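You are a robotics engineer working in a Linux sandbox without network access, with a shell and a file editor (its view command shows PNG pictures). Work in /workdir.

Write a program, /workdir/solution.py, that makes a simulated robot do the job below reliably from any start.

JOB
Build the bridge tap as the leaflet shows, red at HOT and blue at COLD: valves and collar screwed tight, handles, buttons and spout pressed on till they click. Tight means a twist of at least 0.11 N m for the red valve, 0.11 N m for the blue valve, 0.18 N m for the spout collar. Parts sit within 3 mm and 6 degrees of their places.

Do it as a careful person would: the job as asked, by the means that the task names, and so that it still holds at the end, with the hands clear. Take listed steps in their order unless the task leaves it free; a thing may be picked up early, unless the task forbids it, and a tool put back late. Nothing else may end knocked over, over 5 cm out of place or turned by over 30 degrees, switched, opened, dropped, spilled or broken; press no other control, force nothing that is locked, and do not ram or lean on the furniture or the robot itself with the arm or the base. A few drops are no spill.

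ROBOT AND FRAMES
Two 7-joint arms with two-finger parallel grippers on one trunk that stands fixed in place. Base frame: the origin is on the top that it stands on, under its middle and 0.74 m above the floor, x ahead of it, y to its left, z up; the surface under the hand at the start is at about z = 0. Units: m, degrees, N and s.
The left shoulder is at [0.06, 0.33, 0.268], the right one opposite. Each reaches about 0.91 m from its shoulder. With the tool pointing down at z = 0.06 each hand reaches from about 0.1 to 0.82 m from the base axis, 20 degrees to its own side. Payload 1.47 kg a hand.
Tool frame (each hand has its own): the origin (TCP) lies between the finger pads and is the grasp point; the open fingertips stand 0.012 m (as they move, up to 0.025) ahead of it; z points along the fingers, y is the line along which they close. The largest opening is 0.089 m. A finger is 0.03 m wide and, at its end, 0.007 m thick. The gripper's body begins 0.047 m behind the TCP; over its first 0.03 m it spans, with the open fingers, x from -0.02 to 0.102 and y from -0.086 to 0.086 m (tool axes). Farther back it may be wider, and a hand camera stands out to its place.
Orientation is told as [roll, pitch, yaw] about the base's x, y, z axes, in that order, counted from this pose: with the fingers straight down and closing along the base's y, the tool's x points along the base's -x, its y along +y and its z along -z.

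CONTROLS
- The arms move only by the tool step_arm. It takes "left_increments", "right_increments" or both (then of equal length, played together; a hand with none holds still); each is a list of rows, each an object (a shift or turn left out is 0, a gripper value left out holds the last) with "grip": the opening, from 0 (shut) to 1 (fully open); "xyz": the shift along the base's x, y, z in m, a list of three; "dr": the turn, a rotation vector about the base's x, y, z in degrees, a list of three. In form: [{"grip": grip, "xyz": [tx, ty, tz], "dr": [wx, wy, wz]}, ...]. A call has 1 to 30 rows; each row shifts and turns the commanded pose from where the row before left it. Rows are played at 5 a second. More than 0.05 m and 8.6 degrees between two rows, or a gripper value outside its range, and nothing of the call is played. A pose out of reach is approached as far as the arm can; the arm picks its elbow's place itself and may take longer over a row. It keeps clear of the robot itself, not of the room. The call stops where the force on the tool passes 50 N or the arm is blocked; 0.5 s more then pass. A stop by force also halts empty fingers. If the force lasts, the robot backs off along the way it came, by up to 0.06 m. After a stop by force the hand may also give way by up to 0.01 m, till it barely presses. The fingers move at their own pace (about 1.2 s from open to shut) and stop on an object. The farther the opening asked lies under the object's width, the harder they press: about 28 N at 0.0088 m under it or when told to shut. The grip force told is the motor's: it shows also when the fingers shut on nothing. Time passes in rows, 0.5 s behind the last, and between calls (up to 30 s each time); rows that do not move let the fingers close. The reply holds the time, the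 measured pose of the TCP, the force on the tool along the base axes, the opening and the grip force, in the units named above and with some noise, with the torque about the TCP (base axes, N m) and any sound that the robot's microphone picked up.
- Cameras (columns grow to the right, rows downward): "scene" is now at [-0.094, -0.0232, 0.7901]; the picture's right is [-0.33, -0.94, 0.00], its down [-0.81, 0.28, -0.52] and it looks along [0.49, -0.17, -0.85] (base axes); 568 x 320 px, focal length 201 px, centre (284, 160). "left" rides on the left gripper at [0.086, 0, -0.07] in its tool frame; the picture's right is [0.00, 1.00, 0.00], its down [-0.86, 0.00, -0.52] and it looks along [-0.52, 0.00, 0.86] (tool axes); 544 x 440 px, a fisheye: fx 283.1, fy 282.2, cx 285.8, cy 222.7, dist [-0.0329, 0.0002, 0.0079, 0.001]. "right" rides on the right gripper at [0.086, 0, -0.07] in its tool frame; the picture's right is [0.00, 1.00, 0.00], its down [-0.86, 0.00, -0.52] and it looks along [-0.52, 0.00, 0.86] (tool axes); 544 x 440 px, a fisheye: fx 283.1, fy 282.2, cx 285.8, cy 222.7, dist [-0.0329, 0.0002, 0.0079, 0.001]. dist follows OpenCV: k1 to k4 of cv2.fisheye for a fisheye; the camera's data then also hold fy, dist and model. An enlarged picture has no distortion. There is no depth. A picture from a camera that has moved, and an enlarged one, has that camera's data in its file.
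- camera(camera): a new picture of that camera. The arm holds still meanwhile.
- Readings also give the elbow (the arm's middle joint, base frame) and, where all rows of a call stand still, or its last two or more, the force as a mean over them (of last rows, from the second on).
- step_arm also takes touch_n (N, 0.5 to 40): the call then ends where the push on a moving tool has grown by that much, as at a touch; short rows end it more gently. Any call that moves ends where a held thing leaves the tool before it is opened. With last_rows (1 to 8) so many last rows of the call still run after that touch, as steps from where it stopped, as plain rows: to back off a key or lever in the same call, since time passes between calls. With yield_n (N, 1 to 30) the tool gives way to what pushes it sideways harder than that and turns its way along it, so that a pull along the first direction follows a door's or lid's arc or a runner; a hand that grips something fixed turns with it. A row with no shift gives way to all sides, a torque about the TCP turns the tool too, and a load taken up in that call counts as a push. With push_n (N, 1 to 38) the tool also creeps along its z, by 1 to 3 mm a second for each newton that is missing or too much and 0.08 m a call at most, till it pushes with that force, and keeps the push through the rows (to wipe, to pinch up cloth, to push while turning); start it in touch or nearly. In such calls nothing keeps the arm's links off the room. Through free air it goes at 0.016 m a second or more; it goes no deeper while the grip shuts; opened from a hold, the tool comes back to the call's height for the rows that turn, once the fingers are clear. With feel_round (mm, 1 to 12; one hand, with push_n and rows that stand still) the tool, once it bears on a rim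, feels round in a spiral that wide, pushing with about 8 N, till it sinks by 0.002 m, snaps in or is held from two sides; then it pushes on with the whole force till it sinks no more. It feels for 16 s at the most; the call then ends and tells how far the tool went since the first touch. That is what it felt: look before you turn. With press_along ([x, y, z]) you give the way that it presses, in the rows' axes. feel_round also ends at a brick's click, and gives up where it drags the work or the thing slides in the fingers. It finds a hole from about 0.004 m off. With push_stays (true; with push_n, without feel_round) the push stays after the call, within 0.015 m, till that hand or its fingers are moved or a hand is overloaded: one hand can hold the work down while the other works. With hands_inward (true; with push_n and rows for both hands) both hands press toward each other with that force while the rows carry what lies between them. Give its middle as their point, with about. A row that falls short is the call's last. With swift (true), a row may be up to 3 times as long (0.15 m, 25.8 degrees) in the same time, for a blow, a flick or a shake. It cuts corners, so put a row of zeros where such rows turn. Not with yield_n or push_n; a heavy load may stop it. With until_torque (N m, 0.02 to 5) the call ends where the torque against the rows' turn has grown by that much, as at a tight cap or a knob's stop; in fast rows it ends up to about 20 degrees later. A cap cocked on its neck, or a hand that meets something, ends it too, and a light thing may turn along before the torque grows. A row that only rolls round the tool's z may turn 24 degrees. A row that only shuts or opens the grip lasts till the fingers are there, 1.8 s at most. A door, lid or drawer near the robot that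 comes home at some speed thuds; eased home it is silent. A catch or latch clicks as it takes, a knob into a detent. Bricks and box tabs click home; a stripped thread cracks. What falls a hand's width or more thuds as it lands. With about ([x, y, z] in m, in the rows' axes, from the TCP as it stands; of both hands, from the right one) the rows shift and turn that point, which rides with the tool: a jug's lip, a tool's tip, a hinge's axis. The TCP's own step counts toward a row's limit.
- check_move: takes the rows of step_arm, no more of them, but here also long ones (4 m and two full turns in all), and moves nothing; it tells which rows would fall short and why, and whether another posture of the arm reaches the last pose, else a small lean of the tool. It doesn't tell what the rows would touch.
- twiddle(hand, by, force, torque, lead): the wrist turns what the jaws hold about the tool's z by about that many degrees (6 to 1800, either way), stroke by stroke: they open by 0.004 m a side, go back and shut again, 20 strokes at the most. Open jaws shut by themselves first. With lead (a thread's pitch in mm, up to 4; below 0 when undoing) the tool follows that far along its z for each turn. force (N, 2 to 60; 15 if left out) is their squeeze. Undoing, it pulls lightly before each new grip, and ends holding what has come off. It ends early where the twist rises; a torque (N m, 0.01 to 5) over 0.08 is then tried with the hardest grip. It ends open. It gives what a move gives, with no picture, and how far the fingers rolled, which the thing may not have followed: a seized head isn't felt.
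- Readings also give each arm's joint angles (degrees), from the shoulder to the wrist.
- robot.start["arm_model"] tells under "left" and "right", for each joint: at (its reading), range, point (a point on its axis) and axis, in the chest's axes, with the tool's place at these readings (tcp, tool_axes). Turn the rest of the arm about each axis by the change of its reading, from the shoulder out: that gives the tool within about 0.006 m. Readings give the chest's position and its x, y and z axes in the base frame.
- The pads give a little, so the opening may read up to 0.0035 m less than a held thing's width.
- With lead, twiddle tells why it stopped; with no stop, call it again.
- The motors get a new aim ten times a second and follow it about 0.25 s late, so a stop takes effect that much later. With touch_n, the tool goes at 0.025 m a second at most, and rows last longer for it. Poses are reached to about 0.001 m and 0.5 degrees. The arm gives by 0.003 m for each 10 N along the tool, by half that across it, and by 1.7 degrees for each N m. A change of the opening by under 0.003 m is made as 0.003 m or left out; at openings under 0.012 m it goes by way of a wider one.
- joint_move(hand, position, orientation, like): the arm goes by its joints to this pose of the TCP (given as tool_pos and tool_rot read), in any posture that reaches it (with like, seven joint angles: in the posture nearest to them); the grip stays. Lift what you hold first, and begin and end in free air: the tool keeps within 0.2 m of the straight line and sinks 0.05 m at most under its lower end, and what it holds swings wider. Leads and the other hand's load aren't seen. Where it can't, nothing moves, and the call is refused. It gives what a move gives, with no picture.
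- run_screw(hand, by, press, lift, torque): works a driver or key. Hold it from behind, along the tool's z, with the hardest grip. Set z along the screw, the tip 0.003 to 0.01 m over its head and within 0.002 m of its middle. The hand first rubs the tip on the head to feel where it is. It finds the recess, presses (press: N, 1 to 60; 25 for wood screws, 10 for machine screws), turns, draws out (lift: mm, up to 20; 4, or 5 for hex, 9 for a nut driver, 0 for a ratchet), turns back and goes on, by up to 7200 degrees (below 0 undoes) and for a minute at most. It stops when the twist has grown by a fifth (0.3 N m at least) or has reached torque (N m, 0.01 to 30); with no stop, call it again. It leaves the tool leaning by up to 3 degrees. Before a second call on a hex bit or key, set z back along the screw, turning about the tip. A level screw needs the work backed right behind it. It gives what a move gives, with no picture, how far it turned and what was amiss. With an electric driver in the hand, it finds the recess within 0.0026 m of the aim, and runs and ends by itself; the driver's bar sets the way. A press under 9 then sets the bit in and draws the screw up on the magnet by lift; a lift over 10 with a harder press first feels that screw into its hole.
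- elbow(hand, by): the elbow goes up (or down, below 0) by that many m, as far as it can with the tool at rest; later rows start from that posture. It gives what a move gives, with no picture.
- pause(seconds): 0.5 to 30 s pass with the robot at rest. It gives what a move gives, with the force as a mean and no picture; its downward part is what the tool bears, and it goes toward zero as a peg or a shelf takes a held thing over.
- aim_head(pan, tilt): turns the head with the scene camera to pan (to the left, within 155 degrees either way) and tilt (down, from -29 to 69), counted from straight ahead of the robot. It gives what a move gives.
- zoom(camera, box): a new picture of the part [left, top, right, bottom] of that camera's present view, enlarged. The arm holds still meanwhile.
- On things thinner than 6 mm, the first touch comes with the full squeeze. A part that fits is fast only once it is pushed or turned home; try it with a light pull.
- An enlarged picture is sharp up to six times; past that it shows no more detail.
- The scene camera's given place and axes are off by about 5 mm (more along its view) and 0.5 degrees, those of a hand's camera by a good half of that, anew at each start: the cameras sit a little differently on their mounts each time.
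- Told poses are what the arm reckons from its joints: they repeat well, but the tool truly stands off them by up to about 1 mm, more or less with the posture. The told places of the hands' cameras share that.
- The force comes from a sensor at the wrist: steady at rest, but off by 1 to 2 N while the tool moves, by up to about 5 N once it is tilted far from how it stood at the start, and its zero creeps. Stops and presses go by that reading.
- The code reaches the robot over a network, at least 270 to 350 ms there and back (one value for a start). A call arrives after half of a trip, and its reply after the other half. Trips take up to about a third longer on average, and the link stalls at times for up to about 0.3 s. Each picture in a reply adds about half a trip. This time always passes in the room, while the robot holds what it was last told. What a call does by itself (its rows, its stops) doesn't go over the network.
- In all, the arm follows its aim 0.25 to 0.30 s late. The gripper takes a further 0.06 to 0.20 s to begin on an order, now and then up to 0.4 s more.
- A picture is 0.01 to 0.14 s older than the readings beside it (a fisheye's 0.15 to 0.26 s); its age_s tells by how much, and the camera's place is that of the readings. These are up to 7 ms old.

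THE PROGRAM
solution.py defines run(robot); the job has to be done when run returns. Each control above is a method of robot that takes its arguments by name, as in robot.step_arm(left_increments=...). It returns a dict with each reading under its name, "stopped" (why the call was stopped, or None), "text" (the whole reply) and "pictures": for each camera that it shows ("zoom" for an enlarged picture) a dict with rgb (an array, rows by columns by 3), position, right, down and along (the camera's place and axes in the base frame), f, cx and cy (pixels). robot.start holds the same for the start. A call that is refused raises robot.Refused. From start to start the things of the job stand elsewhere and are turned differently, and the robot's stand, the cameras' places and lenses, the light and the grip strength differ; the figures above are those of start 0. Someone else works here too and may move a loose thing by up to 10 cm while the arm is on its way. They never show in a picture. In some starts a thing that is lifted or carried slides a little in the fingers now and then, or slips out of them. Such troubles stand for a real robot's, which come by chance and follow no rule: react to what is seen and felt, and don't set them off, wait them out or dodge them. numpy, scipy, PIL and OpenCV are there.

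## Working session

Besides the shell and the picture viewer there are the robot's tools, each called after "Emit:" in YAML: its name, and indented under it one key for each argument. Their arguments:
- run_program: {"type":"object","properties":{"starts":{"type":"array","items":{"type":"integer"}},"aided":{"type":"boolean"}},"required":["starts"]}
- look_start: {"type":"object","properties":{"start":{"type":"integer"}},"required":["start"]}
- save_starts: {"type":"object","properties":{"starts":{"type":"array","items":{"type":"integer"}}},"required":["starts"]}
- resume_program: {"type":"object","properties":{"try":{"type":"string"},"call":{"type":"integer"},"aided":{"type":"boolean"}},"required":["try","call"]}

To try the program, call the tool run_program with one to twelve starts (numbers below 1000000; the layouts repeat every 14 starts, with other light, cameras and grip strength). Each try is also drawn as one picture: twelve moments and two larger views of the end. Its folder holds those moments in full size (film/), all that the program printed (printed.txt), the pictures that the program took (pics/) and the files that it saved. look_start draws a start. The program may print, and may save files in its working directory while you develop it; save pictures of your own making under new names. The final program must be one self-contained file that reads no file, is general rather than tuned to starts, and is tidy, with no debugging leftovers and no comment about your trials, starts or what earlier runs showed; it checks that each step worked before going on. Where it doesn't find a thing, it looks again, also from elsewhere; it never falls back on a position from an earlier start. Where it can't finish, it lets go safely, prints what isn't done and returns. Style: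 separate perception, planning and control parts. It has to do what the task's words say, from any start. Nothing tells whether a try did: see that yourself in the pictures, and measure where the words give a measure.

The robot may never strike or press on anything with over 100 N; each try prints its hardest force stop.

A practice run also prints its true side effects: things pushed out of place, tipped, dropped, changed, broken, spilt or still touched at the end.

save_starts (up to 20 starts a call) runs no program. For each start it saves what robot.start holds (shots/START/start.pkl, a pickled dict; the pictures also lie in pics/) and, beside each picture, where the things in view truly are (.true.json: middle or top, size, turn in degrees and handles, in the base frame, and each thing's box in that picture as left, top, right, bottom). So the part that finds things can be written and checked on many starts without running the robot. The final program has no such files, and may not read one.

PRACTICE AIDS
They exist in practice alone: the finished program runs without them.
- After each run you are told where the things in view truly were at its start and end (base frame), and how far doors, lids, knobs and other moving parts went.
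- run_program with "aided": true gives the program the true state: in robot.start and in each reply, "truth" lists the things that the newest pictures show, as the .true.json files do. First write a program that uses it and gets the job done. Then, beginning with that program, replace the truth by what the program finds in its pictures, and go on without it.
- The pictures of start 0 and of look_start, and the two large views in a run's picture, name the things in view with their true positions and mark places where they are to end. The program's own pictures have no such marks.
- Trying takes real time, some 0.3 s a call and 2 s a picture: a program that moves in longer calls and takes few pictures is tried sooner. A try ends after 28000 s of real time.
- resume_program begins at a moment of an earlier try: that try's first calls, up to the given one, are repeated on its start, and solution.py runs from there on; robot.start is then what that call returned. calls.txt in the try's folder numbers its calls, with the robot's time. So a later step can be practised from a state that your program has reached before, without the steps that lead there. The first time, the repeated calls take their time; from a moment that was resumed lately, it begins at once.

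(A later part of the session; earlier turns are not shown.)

```bash
cd /workdir && cat src/h_control.py src/i_crew.py
```

```text
# ======================================================================
# CONTROL
# ======================================================================

FULL_GAP = 0.0888
SIDEWAYS_GIVE = np.array([0.0002, 0.0002, 0.0])


def camera_pose(picture):
    return pose(picture["position"], axes_from(picture["along"], picture["right"]))


class Link:
    """The line to the robot; it keeps the newest readings and counts the parts heard to click on and not pop off."""

    def __init__(self, robot):
        self.robot, self.readings, self.clicks = robot, dict(robot.start), 0
        self.hands = [Hand(self, side) for side in HANDS]

    def call(self, name, **arguments):
        try:
            reply = getattr(self.robot, name)(**arguments)
        except self.robot.Refused as refusal:
            raise Refusal(f"{name} was refused: {refusal}") from None
        self.readings.update(reply)
        heard = str(reply.get("heard"))
        self.clicks += ("snap" in heard or "click" in heard) - ("pop" in heard)
        return reply


class Hand:
    """One arm with its gripper and its camera.

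    target is the pose that the tool was last told, load the thing that it holds, placed in the tool frame,
    and trail the postures by which the arm has come.
    """

    def __init__(self, link, side):
        self.link, self.side, self.load, self.trail = link, side, None, collections.deque(maxlen=24)
        start = link.robot.start
        self.arm = Arm(start["arm_model"][side], pose(start["chest position"], np.transpose(start["chest axes"])))
        self.lens = start["pictures"][side]
        self.told_mount = inverse(self.tool) @ camera_pose(self.lens)
        self.mount, self.target = self.told_mount, self.tool

    def reading(self, name):
        return np.array(self.link.readings[f"{self.side}_{name}"], float)

    @property
    def tool(self):
        turn = Rotation.from_euler("xyz", self.reading("tool_rot"), degrees=True)
        return pose(self.reading("tool_pos"), turn.as_matrix() @ TOOL_DOWN)

    @property
    def joints(self):
        return self.reading("joint angles")

    @property
    def gap(self):
        return float(self.reading("finger_gap"))

    @property
    def force(self):
        return self.reading("contact_force")

    @property
    def other(self):
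        return next(hand for hand in self.link.hands if hand is not self)

    @property
    def spheres(self):
        return self.arm.spheres(self.joints, self.gap)

    @property
    def held(self):
        """The thing in the fingers, placed in the base frame."""
        return Thing(self.load.kind, self.tool @ self.load.place)

    @property
    def empty(self):
        return self.gap < 0.008

    def checked(self, reply, may_stop=False):
        """Whether a move was stopped; it is trouble if it may not be, or if the load is lost."""
        if self.load and (self.empty or "left the tool" in (reply["stopped"] or "")):
            raise Trouble(f"the {self.load.kind.name} slipped out of the fingers")
        if reply["stopped"] and not may_stop:
            raise Trouble(f"the {self.side} arm was stopped: {reply['stopped']}")
        return bool(reply["stopped"])

    def play(self, rows, **options):
        """Plays rows; true if one of the options ended them."""
        return self.checked(self.link.call("step_arm", **{f"{self.side}_increments": rows}, **options), bool(options))

    def move(self, step, count=1, rest=0, **options):
        """Moves the tool by a step, as nudged takes it, in so many rows and then rests for some more."""
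        row = {"xyz": (step[:3] / count).tolist(), "dr": np.degrees(step[3:] / count).tolist()}
        way = nudged(self.target, np.outer(np.linspace(0, 1, 400), step))
        self.target = way[-1]
        stopped = self.play([row] * count + [{}] * rest, **options)
        if stopped:
            self.target = way[np.linalg.norm((way - self.tool) * (0.1, 0.1, 0.1, 1), axis=(1, 2)).argmin()]
        return stopped

    def glide(self, goal, stride=0.02, **options):
        """Moves the tool straight to a pose."""
        lag = difference(self.target, self.tool)
        if np.linalg.norm(lag[:3]) > 0.005 or np.linalg.norm(lag[3:]) > np.radians(4):
            self.target = self.tool
        step = difference(goal, self.target)
        count = max(np.linalg.norm(step[:3]) / stride, np.degrees(np.linalg.norm(step[3:])) / 8)
        return self.move(step, int(np.clip(np.ceil(count), 1, 28)), **options)

    def creep(self, goal, leeway=0.0):
        """Moves the tool gently to a pose; nothing should be in its way, unless within a leeway of that pose."""
        met = self.glide(goal, 0.005, touch_n=7)
        if np.linalg.norm((self.tool - goal)[:3, 3]) > (leeway if met else 0.003):
            self.arm.balked.append(goal)
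            raise Trouble(f"the {self.side} hand " + ("met something" if met else "fell short"))
        if met:
            self.shift((backed(self.tool, 0.001) - self.target)[:3, 3])

    def shift(self, shift):
        self.move(np.r_[shift, 0, 0, 0], rest=2)

    def relieve(self):
        """Takes the strain off the tool, by telling it to be where it is."""
        if np.linalg.norm((self.tool - self.target)[:3, 3]) > 0.0012:
            self.shift((self.tool - self.target)[:3, 3])

    def lower(self, depth, slack):
        """Lowers the tool gently, giving way sideways where its load rubs; true if it got within slack of the depth."""
        zero, floor, heights, touched = self.force, self.tool[2, 3] - depth, [], False
        while self.tool[2, 3] > floor + 0.0012 and (len(heights) < 9 or heights[-9] - heights[-1] > 0.0015):
            force = self.force - zero
            if touched or np.linalg.norm(force) > 2:
                self.shift(force * SIDEWAYS_GIVE - UP * np.clip((8 - force[2]) * 0.0004, -0.001, 0.0022))
                touched = False
            else:
                touched = self.glide(raised(self.target, floor - OVERSHOOT - self.target[2, 3]), 0.003, touch_n=3)
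            heights.append(self.tool[2, 3])
        return self.tool[2, 3] < floor + slack

    def grip(self, gap, rest=0):
        self.play([{"grip": float(np.clip(gap / FULL_GAP, 0, 1))}] + [{}] * rest)

    def let_go(self, gap):
        """Eases the grip, so that the load settles, then opens and withdraws; gives the thing as it was let go."""
        self.relieve()
        thing, self.load = self.held, None
        for opening in (self.gap, self.gap + 0.003, gap):
            self.grip(opening, rest=1)
        self.creep(backed(self.target, 0.025))
        self.glide(backed(self.target, thing.kind.standoff - 0.025))
        return thing

    def swing(self, posture):
        """Goes by the joints to a posture; false if the arm took quite another one."""
        goal = self.arm.tool([posture])[0]
        with warnings.catch_warnings():
            warnings.simplefilter("ignore")
            turn = Rotation.from_matrix(goal[:3, :3] @ TOOL_DOWN).as_euler("xyz", degrees=True)
        reply = self.link.call("joint_move", hand=self.side, position=goal[:3, 3].tolist(),
                               orientation=turn.tolist(), like=[float(q) for q in posture])
        self.target = goal
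        self.checked(reply)
        return np.linalg.norm(self.spheres - self.arm.spheres(posture, self.gap), axis=1).max() < 0.07

    def follow(self, route, hop):
        """Follows a route in hops so short that the joints go straight; false if the arm strayed from it."""
        postures = [posture for a, b in zip(route, route[1:])
                    for posture in np.linspace(a, b, 2 + int(np.abs(b - a) @ JOINT_SWEEP / hop))[1:]]
        self.trail.extend(route[:-1])
        followed = all(self.swing(posture) for posture in postures)
        self.play([{}])
        return followed

    def press(self, zero):
        """Presses down harder and harder till something clicks or gives way; true if it met anything."""
        clicks, start, hardest = self.link.clicks, self.tool[:3, 3], 0.0
        for _ in range(22):
            force, went = self.force - zero, self.tool[:3, 3] - start
            hardest, drift = max(hardest, force[2]), went * (1, 1, 0)
            gave_way = went[2] < -0.007 or np.linalg.norm(drift) > 0.005
            if self.link.clicks > clicks or np.linalg.norm(force) > 44 or gave_way:
                break
            self.shift(0.7 * force * SIDEWAYS_GIVE - 0.5 * drift - UP * (0.003 if force[2] < 10 else 0.0015))
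        self.relieve()
        return self.link.clicks > clicks or hardest > 8

    def sweep(self, entry, near, contact, shift):
        """Comes to a thing by two poses, moves it by its top or from behind, and goes back the same way."""
        self.creep(near, 0.005)
        if near[2, 3] > contact[2, 3] + 0.005:
            self.glide(raised(contact, -0.006), 0.002, touch_n=4)
            self.glide(shifted(self.target, shift), 0.003, push_n=5, press_along=(-UP).tolist())
            self.glide(shifted(near, shift))
        else:
            self.glide(shifted(contact, shift), 0.003, touch_n=10)
        for T in (near, entry):
            self.glide(T, 0.005, touch_n=10)

    def turn(self, degrees, pitch, pace, **options):
        """Turns the tool clockwise about the vertical, following a thread; gives how far it went."""
        count, before = int(np.ceil(abs(degrees) / pace)), heading(self.tool[:3, 0])
        step = np.array([0, 0, -pitch * degrees / 360, 0, 0, -np.radians(degrees)])
        self.move(step, count, 2 * (count == 1), **options)
        return degrees / 2 + wrap(before - heading(self.tool[:3, 0]) - degrees / 2)

    def pixel_of(self, point):
        """Where a point is in the fisheye picture."""
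        x, y, z = apply(inverse(self.tool @ self.mount), point)
        off = np.arctan2(np.hypot(x, y), z)
        bent = off * (1 + sum(k * off ** (2 * n + 2) for n, k in enumerate(self.lens["dist"])))
        return np.array([self.lens["cx"], self.lens["cy"]]) + self.lens["f"] * bent * unit([x, y])

    def picture(self, centre, half):
        """An enlarged picture of a square of the fisheye picture."""
        centre = np.clip(centre, half, np.array(self.lens["rgb"].shape[1::-1]) - half)
        box = [int(v) for v in np.r_[centre - half, centre + half]]
        return self.link.call("zoom", camera=self.side, box=box)["pictures"]["zoom"]

    def zoom(self, centre, half):
        picture = self.picture(centre, half)
        tool, own = camera_pose(picture) @ inverse(self.told_mount), self.spheres
        own = own[np.linalg.norm(own[:, :3] - apply(tool, (0, 0, 0.01)), axis=1) > 0.04 + 0.3 * self.gap]
        return View(picture, tool @ self.mount, np.vstack([own, self.other.spheres]),
                    [(fingers_shape(self.gap), tool)])

    def framing(self, point, radius):
        """The middle and half size of the square that shows what is within a radius of a point."""
        distance = np.linalg.norm(point - (self.tool @ self.mount)[:3, 3])
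        return self.pixel_of(point), np.clip(self.lens["f"] * np.arctan(radius / distance), 40, 170)

    def look(self, point, radius):
        return self.zoom(*self.framing(point, radius))

    def look_about(self):
        """A view of most of what the camera can see."""
        centre, half = np.array([self.lens["cx"], self.lens["cy"]]), 0.35 * self.lens["f"]
        return stitched([self.zoom(centre + 0.97 * half * np.array(corner), half)
                         for corner in itertools.product((-1, 1), (-1, 1))])

    def calibrate(self):
        """Finds where the camera truly sits, from the look of the fingers; true if they were made out."""
        shots = []
        for gap in (FULL_GAP, 0.04, 0.016):
            self.grip(gap)
            self.play([{}])
            shots.append((self.picture(*self.framing(apply(self.tool, (0, 0, 0.005)), 0.03 + gap / 2)), self.gap))
        mount, share = true_mount(self.told_mount, shots)
        if share > 0.7:
            self.mount = mount
        return share > 0.7


class Crew:
    """Moves the two arms through the world, one at a time while the other waits, and looks at things."""

    def __init__(self, robot):
        self.link, self.rng = Link(robot), np.random.default_rng(0)
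        self.hands, scene = self.link.hands, robot.start["pictures"]["scene"]
        view = View(scene, camera_pose(scene), np.vstack([hand.spheres for hand in self.hands]))
        view.ground = tone_at_mast(view)
        self.world = World(np.array([hand.arm.shoulder * (1, 1, 0) for hand in self.hands]))
        self.world.learn_table(view)
        self.calibrated, self.hints, self.cells = set(), [], PLANE[::4, ::4].reshape(-1, 3)
        self.interest = handiness(self.world.table, self.cells)
        self.berths = {hand: self.berth_for(hand) for hand in self.hands}

    def berth_for(self, hand):
        return plan_berth(self.space(hand, FULL_GAP, hand.other.spheres), hand.joints, self.world.table)

    def space(self, hand, gap, other=None, load=None, without=None):
        """The free space of a hand; unless its spheres are given, the other arm is taken to be at its berth."""
        other = hand.other.arm.spheres(self.berths[hand.other], hand.other.gap) if other is None else other
        return Space(hand.arm, other, self.world.blocks(without), gap, load, -1.0 if self.world.leaflet else 0.27)

    def travel(self, hand, posture):
        load = cover_of(*hand.load.screen) if hand.load else None
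        for hop in (0.9, 0.5, 0.3, 0.2):
            space = self.space(hand, hand.gap, hand.other.spheres, load)
            route = space.route(hand.joints, posture, hand.trail, self.rng)
            if route is None:
                break
            with contextlib.suppress(Refusal):
                if hand.follow(route, hop):
                    return
        raise NoWay(f"the {hand.side} arm found no way")

    def parked(self, hand):
        return np.linalg.norm(hand.spheres - hand.arm.spheres(self.berths[hand], hand.gap), axis=1).max() < 0.07

    def park(self, hand):
        """Takes an arm to its berth, or to a new one if the way there is barred by now."""
        if not self.parked(hand):
            try:
                self.travel(hand, self.berths[hand])
            except NoWay:
                self.berths[hand] = self.berth_for(hand)
                self.travel(hand, self.berths[hand])

    def send(self, hand, posture, gap=None):
        """Gets the other arm out of the way, sets the fingers and takes an arm to a posture."""
        self.park(hand.other)
        if gap is not None and gap < hand.gap:
            hand.grip(gap)
        self.travel(hand, posture)
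        if gap is not None and gap > hand.gap + 0.002:
            hand.grip(gap)

    def visit(self, chains, gap, without=None):
        """Takes the hand that does it best to the start of one of these chains of tool poses; gives both."""
        plans = [(hand, *self.space(hand, gap, without=without).postures(chains, hand.joints)) for hand in self.hands]
        hand, postures, costs = min(plans, key=lambda plan: plan[2].min())
        if not np.isfinite(costs).any():
            raise NoWay("neither hand can get to the work")
        self.send(hand, postures[costs.argmin()], gap)
        return hand, chains[costs.argmin()]

    def go_looking(self, hands, eyes, cells, interest):
        """Takes one of the hands to where it sees most of interest; gives it and the cells in sight, or Nones."""
        screens, options = Obstacles(blocks_of(self.world.fixed) + MAST.blocks), []
        for hand in hands:
            space = self.space(hand, LOOKING_GAP)
            gain, posture, seen = best_lookout(space, hand.joints, screens, eyes, cells, interest)
            options.append((gain * (0.9 if self.parked(hand) else 1), hand, posture, seen))
        for gain, hand, posture, seen in sorted(options, key=lambda option: -option[0]):
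            with contextlib.suppress(NoWay):
                if gain > 0:
                    self.send(hand, posture, LOOKING_GAP)
                    if hand not in self.calibrated and hand.calibrate():
                        self.calibrated.add(hand)
                    return hand, seen
        return None, None

    def look_wide(self, hands, height):
        """A view of the part of the table that has been seen least, or None."""
        world, on = self.world, self.world.table.inside(self.cells) > 0.02
        hand, seen = self.go_looking(hands, world.table.cells(0.14) + UP * height, self.cells[on], self.interest[on])
        self.interest[on] *= self.rng.uniform(0.1, 1, on.sum()) if hand is None else 1 - 0.9 * seen
        self.interest = np.minimum(self.interest / self.interest[on].max(), 1)
        view = hand and hand.look_about()
        if view and world.learn_ground(view):
            world.learn_table(view)
            return view
        return None

    def look_near(self, hands, point, radius, offsets):
        """A view of what is within a radius of a point on the table, from one of these offsets; or None."""
        around = [point + share * radius * level(way) for share in (0.15, 0.33, 0.65) for way in range(0, 360, 60)]
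        cells = self.world.underfoot(np.array([point] + around))
        hand, seen = self.go_looking(hands, point + offsets, cells, np.repeat((4.0, 1.5, 0.7, 0.3), (1, 6, 6, 6)))
        return hand.look(point, radius) if hand and seen[0] else None

    def inspect(self, point):
        """The loose things that are seen around a point from near by."""
        ring = np.array([level(way) for way in self.rng.uniform(0, 60) + np.arange(0, 360, 60)])
        for height, reach in ((0.29, 0.06), (0.4, 0.15)):
            view = self.look_near(self.hands, point, 0.14, reach * ring + UP * height)
            if view:
                return self.world.update(view)
        return []

    def look_round(self, point, radius):
        """Views of what is within a radius of a point on the table, from up to three sides."""
        views = []
        for side in self.rng.uniform(0, 120) + np.array([0, 120, 240]):
            offsets = np.array([(height + radius) * (UP + 0.55 * level(side + off))
                                for height in (0.15, 0.24) for off in (0, -35, 35)])
            views.append(self.look_near(self.hands, point, radius, offsets))
        return [view for view in views if view]

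    def look_under_bridge(self):
        """Takes in what lies on the tap's base, as it is seen at a slant from either side."""
        tap = self.world.tap.place
        for side in (-1, 1):
            offsets = np.array([tap[:3, :3] @ (side * out, along, height)
                                for out, height in ((0.2, 0.22), (0.15, 0.2)) for along in self.rng.normal(0, 0.06, 4)])
            view = self.look_near(self.hands, tap[:3, 3] + UP * 0.04, 0.13, offsets)
            if view:
                self.world.update(view)

    def read_labels(self):
        """Looks at the four corners of the tap's base, where its labels may be."""
        world, turn = self.world, self.rng.uniform(0, 60)
        corners = apply(world.tap.place, [LABEL * (x, y, 1) for x in (-1, 1) for y in (-1, 1)])
        eyes = np.array([corners.mean(0) + UP * 0.42 + 0.05 * level(turn + 60 * k) for k in range(6)])
        hand, _ = self.go_looking(self.hands, eyes, corners, np.ones(4))
        view = hand and hand.look(corners.mean(0), 0.2)
        if view and world.learn_ground(view):
            world.read_labels([view])

    def survey(self):
        """Finds the tap, the leaflet and as many of the other things as can be found."""
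        world, views = self.world, []
        for count in range(8):
            view = self.look_wide([self.hands[count]] if count < 2 else self.hands, 0.5)
            if view:
                views = views[-2:] + [view]
            if world.tap is None and count >= 1:
                world.find_fixtures(views)
            while world.tap and views:
                world.update(views.pop(0))
            if world.tap and not world.hot:
                self.read_labels()
            if world.hot and (count >= 3 or not world.missing()):
                break
        if not world.hot:
            raise Trouble("the tap with its labels was not found")
        if not world.known(SPOUT):
            with contextlib.suppress(Trouble):
                self.locate(SPOUT, looks=3)

    def wonder_about(self, point):
        """Makes the next search go to the surroundings of a point first."""
        self.hints = [point * (1, 1, 0)]
        self.interest = 0.05 + np.exp(-(np.linalg.norm(self.cells - point * (1, 1, 0), axis=1) / 0.2) ** 2)

    def verify(self, thing):
        """A thing as it is seen from near by, and from several sides if it may have fallen; or None."""
        found = [new for new in self.inspect(thing.middle) if new.kind is thing.kind]
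        best = max(found, key=lambda new: new.trust - 4 * apart(new.middle, thing.middle), default=None)
        thing = best or thing
        if not self.world.upset(thing):
            return best
        return self.world.reconsider(self.look_round(thing.middle, thing.kind.shape.radius + 0.035), thing)

    def locate(self, kind, choice=0, looks=14):
        """A loose thing of a kind, freshly seen from near by."""
        world, checked = self.world, []
        for count in range(looks):
            known = world.known(kind)
            hints = self.hints + [thing.middle for thing in world.loose if thing.kind is kind.bed or thing.trust < 1]
            hints = [hint for hint in hints if all(apart(hint, point) > 0.05 for point in checked)]
            if known:
                thing = known[choice % len(known) if known[-1].trust > 1 else 0]
                found = self.verify(thing)
                if found:
                    self.hints = []
                    return found
                self.wonder_about(thing.middle)
                thing.trust -= 1
                if thing.trust < -0.5:
                    world.forget(thing)
            elif kind in world.fallen and count % 5 == 3:
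                self.look_under_bridge()
            elif hints and count % 3 != 1:
                checked.append(hints[0])
                self.inspect(hints[0])
            else:
                view = self.look_wide(self.hands, 0.5 if count < 5 else 0.36)
                if count >= 4:
                    world.fallen.add(kind)
                if view:
                    world.update(view)
        raise Trouble(f"the {kind.name} was not found")
```

```bash
cd /workdir && cat src/j_job.py
```

```text
# ======================================================================
# THE JOB
# ======================================================================

ATTEMPTS = 9
PLAY, LEAST_PLAY = 0.012, 0.007
CLEAR = 0.035
# Where a part is aimed, one try after another: mm off its seat along the line of sight and across it.
AIMS = ((0, 0), (0, 0), (-1.4, 0), (1.4, 0), (0, 1.2), (0, -1.2))


def matched(kind, T, model):
    """The pose model, turned about its axis as near to T as the look of a thing of this kind allows."""
    off = heading((model[:3, :3].T @ T[:3, :3])[:, 0])
    return model @ turned(UP, off - wrap(off, kind.period) if kind.period > 60 else off)


class Porter:
    """Picks parts up, carries them and puts them down on the table."""

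    def __init__(self, crew):
        self.crew, self.world, self.hands = crew, crew.world, crew.hands
        self.feet, self.sweeps = np.vstack([np.zeros(3), self.world.feet]), 0

    def obstacles(self, girth, without=None):
        """What stands on the table, with the robot's feet as posts of some radius."""
        things = [thing for thing in self.world.things if thing is not without]
        return Obstacles(blocks_of(things) + [(pose(foot), (0, 0, 0.3), girth) for foot in self.feet])

    def spots(self, avoid):
        return free_spots(self.world.table, self.obstacles(0.13), self.world.tap.place[:3, 3], self.feet, avoid)

    def transfers(self, thing, holds, goal_sets, rise, fine):
        """The ways in which the hands can take a thing to the first set of goals that is within their reach."""
        for goals in goal_sets:
            found = []
            for hand, hold in itertools.product(self.hands, holds):
                gap = hold.width + (LEAST_PLAY if fine else PLAY)
                spaces = self.crew.space(hand, gap), self.crew.space(hand, gap, None, finger_cover(hold.least), thing)
                found.append((hand, plan_transfer(*spaces, hand.joints, thing, hold, goals, rise, fine)))
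            if any(transfer.hold for _, transfer in found):
                return found
        return []

    def found_again(self, hand, thing):
        """A thing as the hand above it sees it, or None; as it was seen last, if the tap hides it from there."""
        view = hand.look(thing.middle, max(0.07, thing.kind.shape.radius))
        if share_seen(view, thing, self.world.built) < 0.5 * share_seen(view, thing, []):
            return thing
        found = [] if self.world.upset(thing) else [seen for seen in self.world.update(view) if seen.kind is thing.kind]
        if thing in self.world.loose:
            seen = self.world.reconsider([view], thing)
        else:
            seen = min(found, key=lambda seen: apart(seen.middle, thing.middle), default=None)
        if seen is None or apart(seen.middle, thing.middle) > (0.05 if seen.trust > 1 else 0.012):
            self.crew.wonder_about(thing.middle)
            return None
        return seen

    def as_planned(self, hand, seen, thing, transfer):
        """Whether a thing that is seen anew can still be taken as was planned."""
        if np.linalg.norm(seen.middle - thing.middle) > 0.012 or angle(seen.place[:3, 2], thing.place[:3, 2]) > 15:
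            return False
        seen.place = matched(seen.kind, thing.place, seen.place)
        return self.crew.space(hand, transfer.gap).hand_clearance((seen.place @ transfer.grasp)[None])[0] > -0.0012

    def pick(self, hand, thing, transfer):
        """Takes a thing up."""
        tool, hold = thing.place @ transfer.grasp, transfer.hold
        hand.glide(backed(tool, thing.kind.standoff))
        hand.creep(tool, 0.003)
        hand.grip(0)
        if not hold.fits(hand.gap):
            hand.grip(transfer.gap)
            self.world.fallen.add(thing.kind)
            raise Trouble(f"the {thing.kind.name} did not come between the fingers as it should")
        self.world.forget(thing)
        place = inverse(hand.tool) @ thing.place
        place[1, 3] = inverse(transfer.grasp)[1, 3]
        hand.load = Thing(thing.kind, place)
        way, out = thing.place[:3, 2] if thing.place[2, 2] > 0.8 else UP, way_out(thing, self.world.tap)
        if out.any():
            hand.creep(shifted(hand.target, out))
        hand.glide(shifted(hand.target, way * HOVER), 0.012)
        self.look_at_load(hand)

    def look_at_load(self, hand, view=None):
        """Finds how a part sits in the fingers now; true if it was made out."""
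        held = hand.held
        view = view or hand.look(apply(held.place, UP * 0.02) if held.kind is SPOUT else held.middle, 0.045)
        tool = view.screens[0][1]
        thing, share = in_fingers(view, Thing(held.kind, tool @ hand.load.place), tool)
        if share > 0.5:
            hand.load = Thing(held.kind, inverse(tool) @ thing.place)
        return share > 0.5

    def carry(self, hand, goals, rise, gap, graces=(0, 0.002, 0.004)):
        """Takes a held part to above one of the goals, or to above one that is higher by a grace; gives it."""
        space = self.crew.space(hand, gap, load=finger_cover(hand.gap))
        for grace in graces:
            lifted = pose(UP * grace) @ goals
            goal, posture, _ = plan_placing(space, hand.joints, hand.load.kind, inverse(hand.load.place), lifted, rise)
            if goal is not None:
                self.crew.send(hand, posture)
                return goal
        raise NoWay(f"the {hand.load.kind.name} cannot be set down as it is held")

    def put_down(self, hand, goals, gap, graces=(0, 0.002, 0.004)):
        """Sets a held part on the table; the way there is planned anew if it has swung in the fingers."""
        for _ in range(3):
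            goal, axis = self.carry(hand, goals, HOVER, gap, graces), hand.load.place[:3, 2]
            known = self.look_at_load(hand)
            if angle(axis, hand.load.place[:3, 2]) < 10:
                break
        tool = goal @ inverse(hand.load.place)
        hand.glide(raised(tool, 0.02), 0.02 if known else 0.005, touch_n=3)
        hand.glide(raised(tool, -0.006 - apply(goal, hand.load.kind.shape.cloud)[:, 2].min()), 0.003, touch_n=2.5)
        thing = hand.let_go(gap)
        self.world.loose.append(Thing(thing.kind, thing.place, 1.0))
        if thing.place[2, 2] < 0.95 or not known:
            self.world.fallen.add(thing.kind)

    def dislodge(self, thing):
        """Moves a thing that cannot be gripped clear of its neighbours, with the shut fingertips."""
        shifts = clearing_shifts(thing, self.obstacles(0.07, thing), self.world.table)
        for shift, chains in ways_to_shift(thing, shifts, self.sweeps):
            with contextlib.suppress(NoWay):
                hand, chain = self.crew.visit(chains, 0, thing)
                self.sweeps += 1
                seen = self.found_again(hand, thing)
                if seen and apart(seen.middle, thing.middle) < 0.012:
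                    self.world.fallen.add(thing.kind)
                    hand.sweep(*(shifted(T, seen.middle - thing.middle) for T in chain[:3]), shift)
                    seen.place = shifted(seen.place, shift)
                return
        raise NoWay(f"the {thing.kind.name} cannot be reached")

    def recover(self):
        """Gets the hands free and clear of things, and sets down what they still hold."""
        for hand in self.hands:
            for _ in range(3):
                with contextlib.suppress(Trouble):
                    self.free(hand)
                    break

    def free(self, hand):
        load, hand.load = hand.load, None
        hand.play([{}] * 5)
        if load and hand.empty:
            self.world.fallen.add(load.kind)
            self.crew.wonder_about(hand.tool[:3, 3])
        elif load:
            hand.load = load
        elif hand.reading("grasp_force") > 5 and not hand.empty:
            hand.grip(hand.gap + LEAST_PLAY)
        for _ in range(1 if hand.load else 3):
            if self.crew.space(hand, 0).hand_clearance(hand.tool[None])[0] < 0.015:
                hand.glide(raised(hand.tool, HOVER) if hand.load else backed(hand.tool, 0.04), 0.005, touch_n=15)
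        if hand.load:
            self.unload(hand)

    def unload(self, hand):
        """Puts a held part down: in a pose that it can keep, or else as it hangs when the tool points down."""
        self.look_at_load(hand)
        kind, spots, gap = hand.load.kind, self.spots(np.zeros(3)), hand.gap + PLAY
        for goals in put_downs(kind, spots):
            with contextlib.suppress(NoWay):
                return self.put_down(hand, goals, gap)
        hanging = poses_at(kind.shape, spots, [TOOL_DOWN @ hand.load.place[:3, :3]])
        self.put_down(hand, hanging, gap, (0, 0.004, 0.01, 0.02))


class Step:
    """One step of the leaflet: a part is fetched, set on its seat and made fast.

    handled tells whether the part has been in a hand, screwed how far it was turned, and setbacks
    what has come of each way to fetch it, so that another is taken the next time.
    """

    def __init__(self, porter, seat):
        self.porter, self.crew, self.world = porter, porter.crew, porter.world
        self.seat, self.kind, self.clicks = seat, seat.kind, porter.crew.link.clicks
        self.handled, self.tight, self.screwed, self.vain_presses, self.resets = False, False, 0.0, 0, 0
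        self.setbacks = collections.Counter()

    @property
    def mounted(self):
        return self.world.mounted.get(self.seat)

    @property
    def fast(self):
        return self.tight or self.seat.clicks and self.crew.link.clicks > self.clicks

    def do(self):
        """Does the step, and tries again where something goes wrong."""
        for attempt in range(ATTEMPTS):
            try:
                if self.handled:
                    self.review()
                if not self.mounted:
                    self.bring(attempt)
                if self.seat.pitch and not self.fast:
                    self.screw()
                if self.seat.clicks and not self.fast:
                    self.press()
                return
            except Trouble as trouble:
                last = trouble
                print(f"Setback with the {self.seat.name}: {trouble}.")
                self.porter.recover()
        raise last

    # ---- Fetching ----

    def bring(self, attempt):
        """Fetches the part and sets it on its seat; if it cannot go there at once, it is first moved elsewhere."""
        porter, seen = self.porter, None
        for _ in range(8):
            thing, seen = seen or self.crew.locate(self.kind, attempt), None
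            self.world.unsure = []
            hand, transfer, direct = self.choose(thing)
            if hand is None:
                porter.dislodge(thing)
                continue
            self.setbacks[hand, direct] += 0.7
            self.crew.send(hand, transfer.posture, transfer.gap)
            seen = porter.found_again(hand, thing)
            if seen and porter.as_planned(hand, seen, thing, transfer):
                porter.pick(hand, seen, transfer)
                self.handled = True
                if direct:
                    return self.insert(hand, transfer)
                porter.put_down(hand, transfer.goals, transfer.gap)
                self.setbacks.update({(either, False): 2 for either in porter.hands})
                seen = None
        raise Trouble(f"the {self.kind.name} could not be picked up")

    def to_seat(self, thing, fine):
        """The ways to take a thing to the seat."""
        seat = self.seat
        goals = alike(self.kind, self.world.seat_pose(seat, seat.carried - OVERSHOOT))
        return self.porter.transfers(thing, self.kind.holds[:1], [goals], seat.mouth + CLEAR - seat.carried, fine)

    def to_table(self, thing, fine):
        """The ways to take a thing to a free spot; the spout is laid so that it can go on from there, if it can be."""
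        kind, spots = self.kind, self.porter.spots(thing.middle)
        goal_sets = list(put_downs(kind, spots, 0.007 if fine and kind.falls else 0.0005))
        if kind is SPOUT:
            handy = (T for T in goal_sets[0] if T[2, 1] * thing.place[2, 1] > -0.5
                     and any(transfer.cost < 6 for _, transfer in self.to_seat(Thing(kind, T), False)))
            goal_sets.insert(0, np.array(list(itertools.islice(handy, 12))))
        return self.porter.transfers(thing, kind.holds, goal_sets, HOVER, fine)

    def to_open(self, thing):
        """The ways to pinch a small thing as it lies, and to take it to a free spot."""
        goals = poses_at(self.kind.shape, self.porter.spots(thing.middle), [thing.place[:3, :3]], 0.005)
        return self.porter.transfers(thing, [] if self.kind.bed else [pinch_on(thing)], [goals], HOVER, True)

    def choose(self, thing, directs=(True, False)):
        """The hand and the transfer for a thing, and whether it goes to its seat or to a free spot; or Nones."""
        best, least, detour = (None, None, None), np.inf, 5 if self.kind is SPOUT else 2.2
        for fine, direct in itertools.product((False, True), directs):
            extra = {hand: 1.5 * fine + detour * (not direct) + self.setbacks[hand, direct] for hand in self.crew.hands}
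            if least < min(extra.values()) + 1.3:
                continue
            for hand, transfer in (self.to_seat if direct else self.to_table)(thing, fine):
                cost = transfer.cost + extra[hand] + 10 * bool(transfer.hold and transfer.goals[0, 2, 2] < -0.9)
                if cost < least:
                    best, least = (hand, transfer, direct), cost
        if best[0] is None and False in directs:
            options = [(hand, transfer, False) for hand, transfer in self.to_open(thing) if transfer.hold]
            return min(options, key=lambda option: option[1].cost + self.setbacks[option[0], False], default=best)
        return best

    # ---- Setting in ----

    def aim(self, hand, offset):
        """Lines the held part up just above its seat, or an offset from there; gives how much higher the seat seems."""
        seat, world = self.seat, self.world
        for _ in range(4):
            mouth = world.seat_pose(seat, seat.mouth)[:3, 3]
            view = hand.look((hand.held.place[:3, 3] + mouth) / 2 + UP * 0.006, 0.055)
            if not self.porter.look_at_load(hand, view) and not self.porter.look_at_load(hand):
                raise Trouble(f"the {self.kind.name} was not made out in the fingers")
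            rise, share = world.align(view, seat, [hand.held.screen])
            if share <= 0.4:
                rise, share = world.align(hand.look(mouth, 0.11), seat, [hand.held.screen])
            if share <= 0.4:
                raise Trouble("the tap was not made out")
            goal = matched(self.kind, hand.held.place, world.seat_pose(seat, seat.mouth + rise + 0.012))
            goal = shifted(goal, spin(UP, heading(mouth - view.eye)) @ np.r_[offset, 0] * MM)
            step = difference(goal, hand.held.place)
            hand.glide(goal @ inverse(hand.load.place), 0.01)
            if np.linalg.norm(step[:3]) < 0.003 and np.linalg.norm(step[3:]) < np.radians(3):
                break
        return rise

    def set_in(self, hand, hold, rise):
        """Lowers the held part, and presses it home if it clicks and is held firmly; true if it went in.

        A part that is not held firmly must not bear on anything on the way, as it would tip in the fingers and jam.
        """
        seat, zero = self.seat, hand.force
        if not hand.lower(hand.held.place[2, 3] - rise - seat.carried, 0.0045 if hold.firm and seat.clicks else 0.002):
            return False
        if hold.firm:
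            return not seat.clicks or hand.press(zero)
        return (hand.force - zero)[2] < 5 or hand.held.place[2, 3] - rise < seat.carried + 0.0005

    def insert(self, hand, transfer):
        """Takes the held part to its seat and leaves it there.

        A part that is not held firmly also counts as in if its seat guides it to one place from different starts.
        """
        seat, tries = self.seat, []
        self.porter.carry(hand, transfer.goals, seat.mouth + CLEAR - seat.carried, transfer.gap)
        hand.creep(raised(hand.target, -0.012))
        for offset in AIMS:
            rise = self.aim(hand, offset)
            start = hand.target[:3, 3]
            if self.set_in(hand, transfer.hold, rise):
                break
            end = hand.tool[:3, 3]
            if any(apart(start, a) > 0.001 and np.linalg.norm(end - b) < 0.0006 for a, b in tries):
                break
            tries += [] if transfer.hold.firm else [(start, end)]
            hand.relieve()
            hand.glide(raised(hand.target, start[2] - hand.target[2, 3]), 0.005)
        else:
            raise Trouble(f"the {seat.name} did not go in")
        if seat.carried > seat.rest + 0.002:
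            hand.glide(raised(hand.target, seat.rest - seat.carried), 0.002, touch_n=2.5)
        self.world.unsure = [hand.held]
        hand.let_go(transfer.gap)
        self.check(hand)

    # ---- Checking ----

    def see(self, hand):
        """The part on the seat as a hand sees it from where it is, or None.

        If it sits right, it counts as mounted from then on.
        """
        world, seat, kind = self.world, self.seat, self.kind
        height = seat.home if self.fast else max(seat.home, seat.rest - self.screwed / 360 * seat.pitch)
        meant = Thing(kind, world.seat_pose(seat, height))
        world.mounted.pop(seat, None)
        view = hand.look(meant.middle, 0.11) if kind is SPOUT else hand.look(apply(meant.place, UP * 0.015), 0.06)
        rise, _ = world.align(view, seat, [meant.screen])
        thing = world.on_seat(view, seat, rise) or (meant if self.fast else None)
        world.unsure, leeway = [thing or meant], 0.009 if kind is SPOUT else 0.003
        if thing and seat.home - leeway < thing.place[2, 3] < height + leeway and angle(thing.place[:3, 2], UP) < 6:
            self.accept(pose(meant.place[:3, 3], axes_from(UP, thing.place[:3, 0])))
        return thing

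    def accept(self, place):
        """Counts the part as mounted at a pose, unless it is the spout and does not point as on the leaflet."""
        swivel = wrap(heading(place[:3, 0]) - heading(self.world.seat_pose(self.seat, 0)[:3, 0]))
        if self.kind is not SPOUT or abs(swivel) < 5.5:
            self.world.mounted[self.seat], self.world.unsure = Thing(self.kind, place), []

    def check(self, hand):
        """Makes sure that the part sits right."""
        thing = self.see(hand)
        if not self.mounted:
            raise Trouble(f"the {self.seat.name} " + ("does not sit right" if thing else "is not on its seat"))

    def hover(self, place, point, gap):
        """Takes a hand to above a point of a thing, upright if it can; gives it and the pose that touches the point."""
        first = self.crew.rng.uniform(0, 60)
        for leans in ([0], [-25, 25], [-45, 45]):
            turns = np.arange(0, 360, 90) if any(leans) else first + np.arange(0, 360, 60)
            tools = [touching(apply(place, point), axes) for axes in leant(place, leans, turns)]
            with contextlib.suppress(NoWay):
                hand, chain = self.crew.visit([[raised(T, HOVER), raised(T, 0.003)] for T in tools], gap)
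                return hand, raised(chain[0], -HOVER)
        raise NoWay(f"neither hand can get above the {self.seat.name}")

    def review(self):
        """After trouble: looks at the seat anew, and lifts a part that is askew there and sets it in again."""
        place = self.world.seat_pose(self.seat, self.seat.mouth)
        thing = self.see(self.hover(place, UP * (self.kind.height + 0.005), 0.05)[0])
        if thing is None:
            self.handled, self.screwed = False, 0.0
            self.world.fallen.add(self.kind)
            if self.kind is SPOUT:
                self.world.unsure = []
            return
        if not self.mounted and (self.fast or self.screwed > 180):
            self.accept(thing.place)
        if not self.mounted or self.vain_presses >= 2:
            self.reset(thing)

    def reset(self, thing):
        """Lifts a part that is askew on its seat and sets it in again.

        If the fingers cannot right it, or if that was tried in vain, it is put on the table to be fetched anew.
        """
        directs = (True, False) if self.kind.holds[0].firm and self.resets % 2 == 0 else (False,)
        thing.trust, self.vain_presses, self.resets, self.world.unsure = 1.0, 0, self.resets + 1, []
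        self.world.mounted.pop(self.seat, None)
        self.world.loose.append(thing)
        self.world.fallen.add(self.kind)
        try:
            hand, transfer, direct = self.choose(thing, directs)
            if hand is None:
                raise NoWay(f"the {self.seat.name} is askew and cannot be gripped")
            self.crew.send(hand, transfer.posture, transfer.gap)
            self.porter.pick(hand, thing, transfer)
        except Trouble:
            self.world.forget(thing)
            self.world.unsure = [thing]
            raise
        self.clicks = self.crew.link.clicks
        if direct:
            self.insert(hand, transfer)
        else:
            self.porter.put_down(hand, transfer.goals, transfer.gap)

    # ---- Making fast ----

    def grips(self):
        """The tool poses from which the part on its seat can be turned."""
        height, step = (0.0225, 60) if self.kind.period else (0.01, 20)
        return np.array([from_above(self.mounted.place @ turned(UP, turn), height, self.kind.holds[0].least)
                         for turn in range(0, 360, step)])

    def screw(self):
        """Screws the part tight, stroke by stroke."""
        crew, gap = self.crew, self.kind.holds[0].width + 0.009
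        plans = [(hand, *plan_strokes(crew.space(hand, gap), hand.joints, self.grips(), self.kind.standoff))
                 for hand in crew.hands]
        hand, _, posture, stroke = min(plans, key=lambda plan: plan[1])
        if posture is None:
            raise NoWay(f"the {self.seat.name} cannot be reached for turning")
        crew.send(hand, posture, gap)
        self.check(hand)
        grip = max(self.grips(), key=lambda T: T[:3, 0] @ hand.tool[:3, 0])
        if not self.kind.period:
            grip = pose(grip[:3, 3], axes_from(-UP, hand.tool[:3, 0]))
        hand.glide(raised(grip, 0.035))
        hand.creep(grip)
        while not self.tight:
            went = self.stroke(hand, stroke)
            hand.grip(gap)
            if not self.tight:
                hand.turn(-went, 0, 24)
        hand.glide(raised(hand.target, self.kind.standoff), 0.01)
        self.check(hand)

    def stroke(self, hand, stroke):
        """Grips the part and turns it through a stroke or till it is tight: briskly at first, by feel near the end."""
        seat, zero, went, before = self.seat, hand.reading("moment")[2], 0.0, self.screwed
        thread = (seat.rest - seat.home) / seat.pitch * 360
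        if before > thread + 400:
            self.screwed = 0.0
            raise Trouble(f"the {seat.name} does not get tight")
        hand.grip(0)
        if not self.kind.holds[0].fits(hand.gap):
            raise Trouble(f"the {seat.name} was not gripped as it should be")
        twist, easy = 0.0, 4
        while went < stroke - 2.5 and not self.tight:
            free = min(stroke, thread - 60 - before) - went
            if free > 15 and easy >= 4:
                went, easy = went + hand.turn(free, seat.pitch, 20, until_torque=0.1), 0
            else:
                step = 5 if twist < 0.05 else 3 if twist < seat.tight else 1.2
                went += hand.turn(min(stroke - went, step), seat.pitch, 20)
                twist = hand.reading("moment")[2] - zero
                easy = easy + 1 if twist < 0.05 else 0
            self.screwed, self.tight = before + went, twist > 2.4 * seat.tight
        return went

    def press(self):
        """Presses the part home with the shut fingertips."""
        summit = np.array([SUMMIT[0] if self.kind is SPOUT else 0, 0, self.kind.height])
        hand, tool = self.hover(self.mounted.place, summit, 0)
        self.check(hand)
        tool, zero = touching(apply(self.mounted.place, summit), tool[:3, :3]), hand.force
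        hand.glide(raised(tool, 0.015))
        hand.glide(raised(tool, -0.008), 0.003, touch_n=4)
        hand.press(zero)
        hand.glide(raised(tool, HOVER))
        self.check(hand)
        if not self.fast:
            self.vain_presses += 1
            raise Trouble(f"the {self.seat.name} did not click")


def run(robot):
    todo, crew = list(SEATS), None
    try:
        crew = Crew(robot)
        crew.survey()
        while todo:
            Step(Porter(crew), todo[0]).do()
            todo.pop(0)
        print("The tap is built.")
    except Trouble as trouble:
        print(f"Stopped because {trouble}. Not done: {', '.join(seat.name for seat in todo)}.")
    for hand in crew.hands if crew else ():
        with contextlib.suppress(Trouble):
            crew.park(hand)
```

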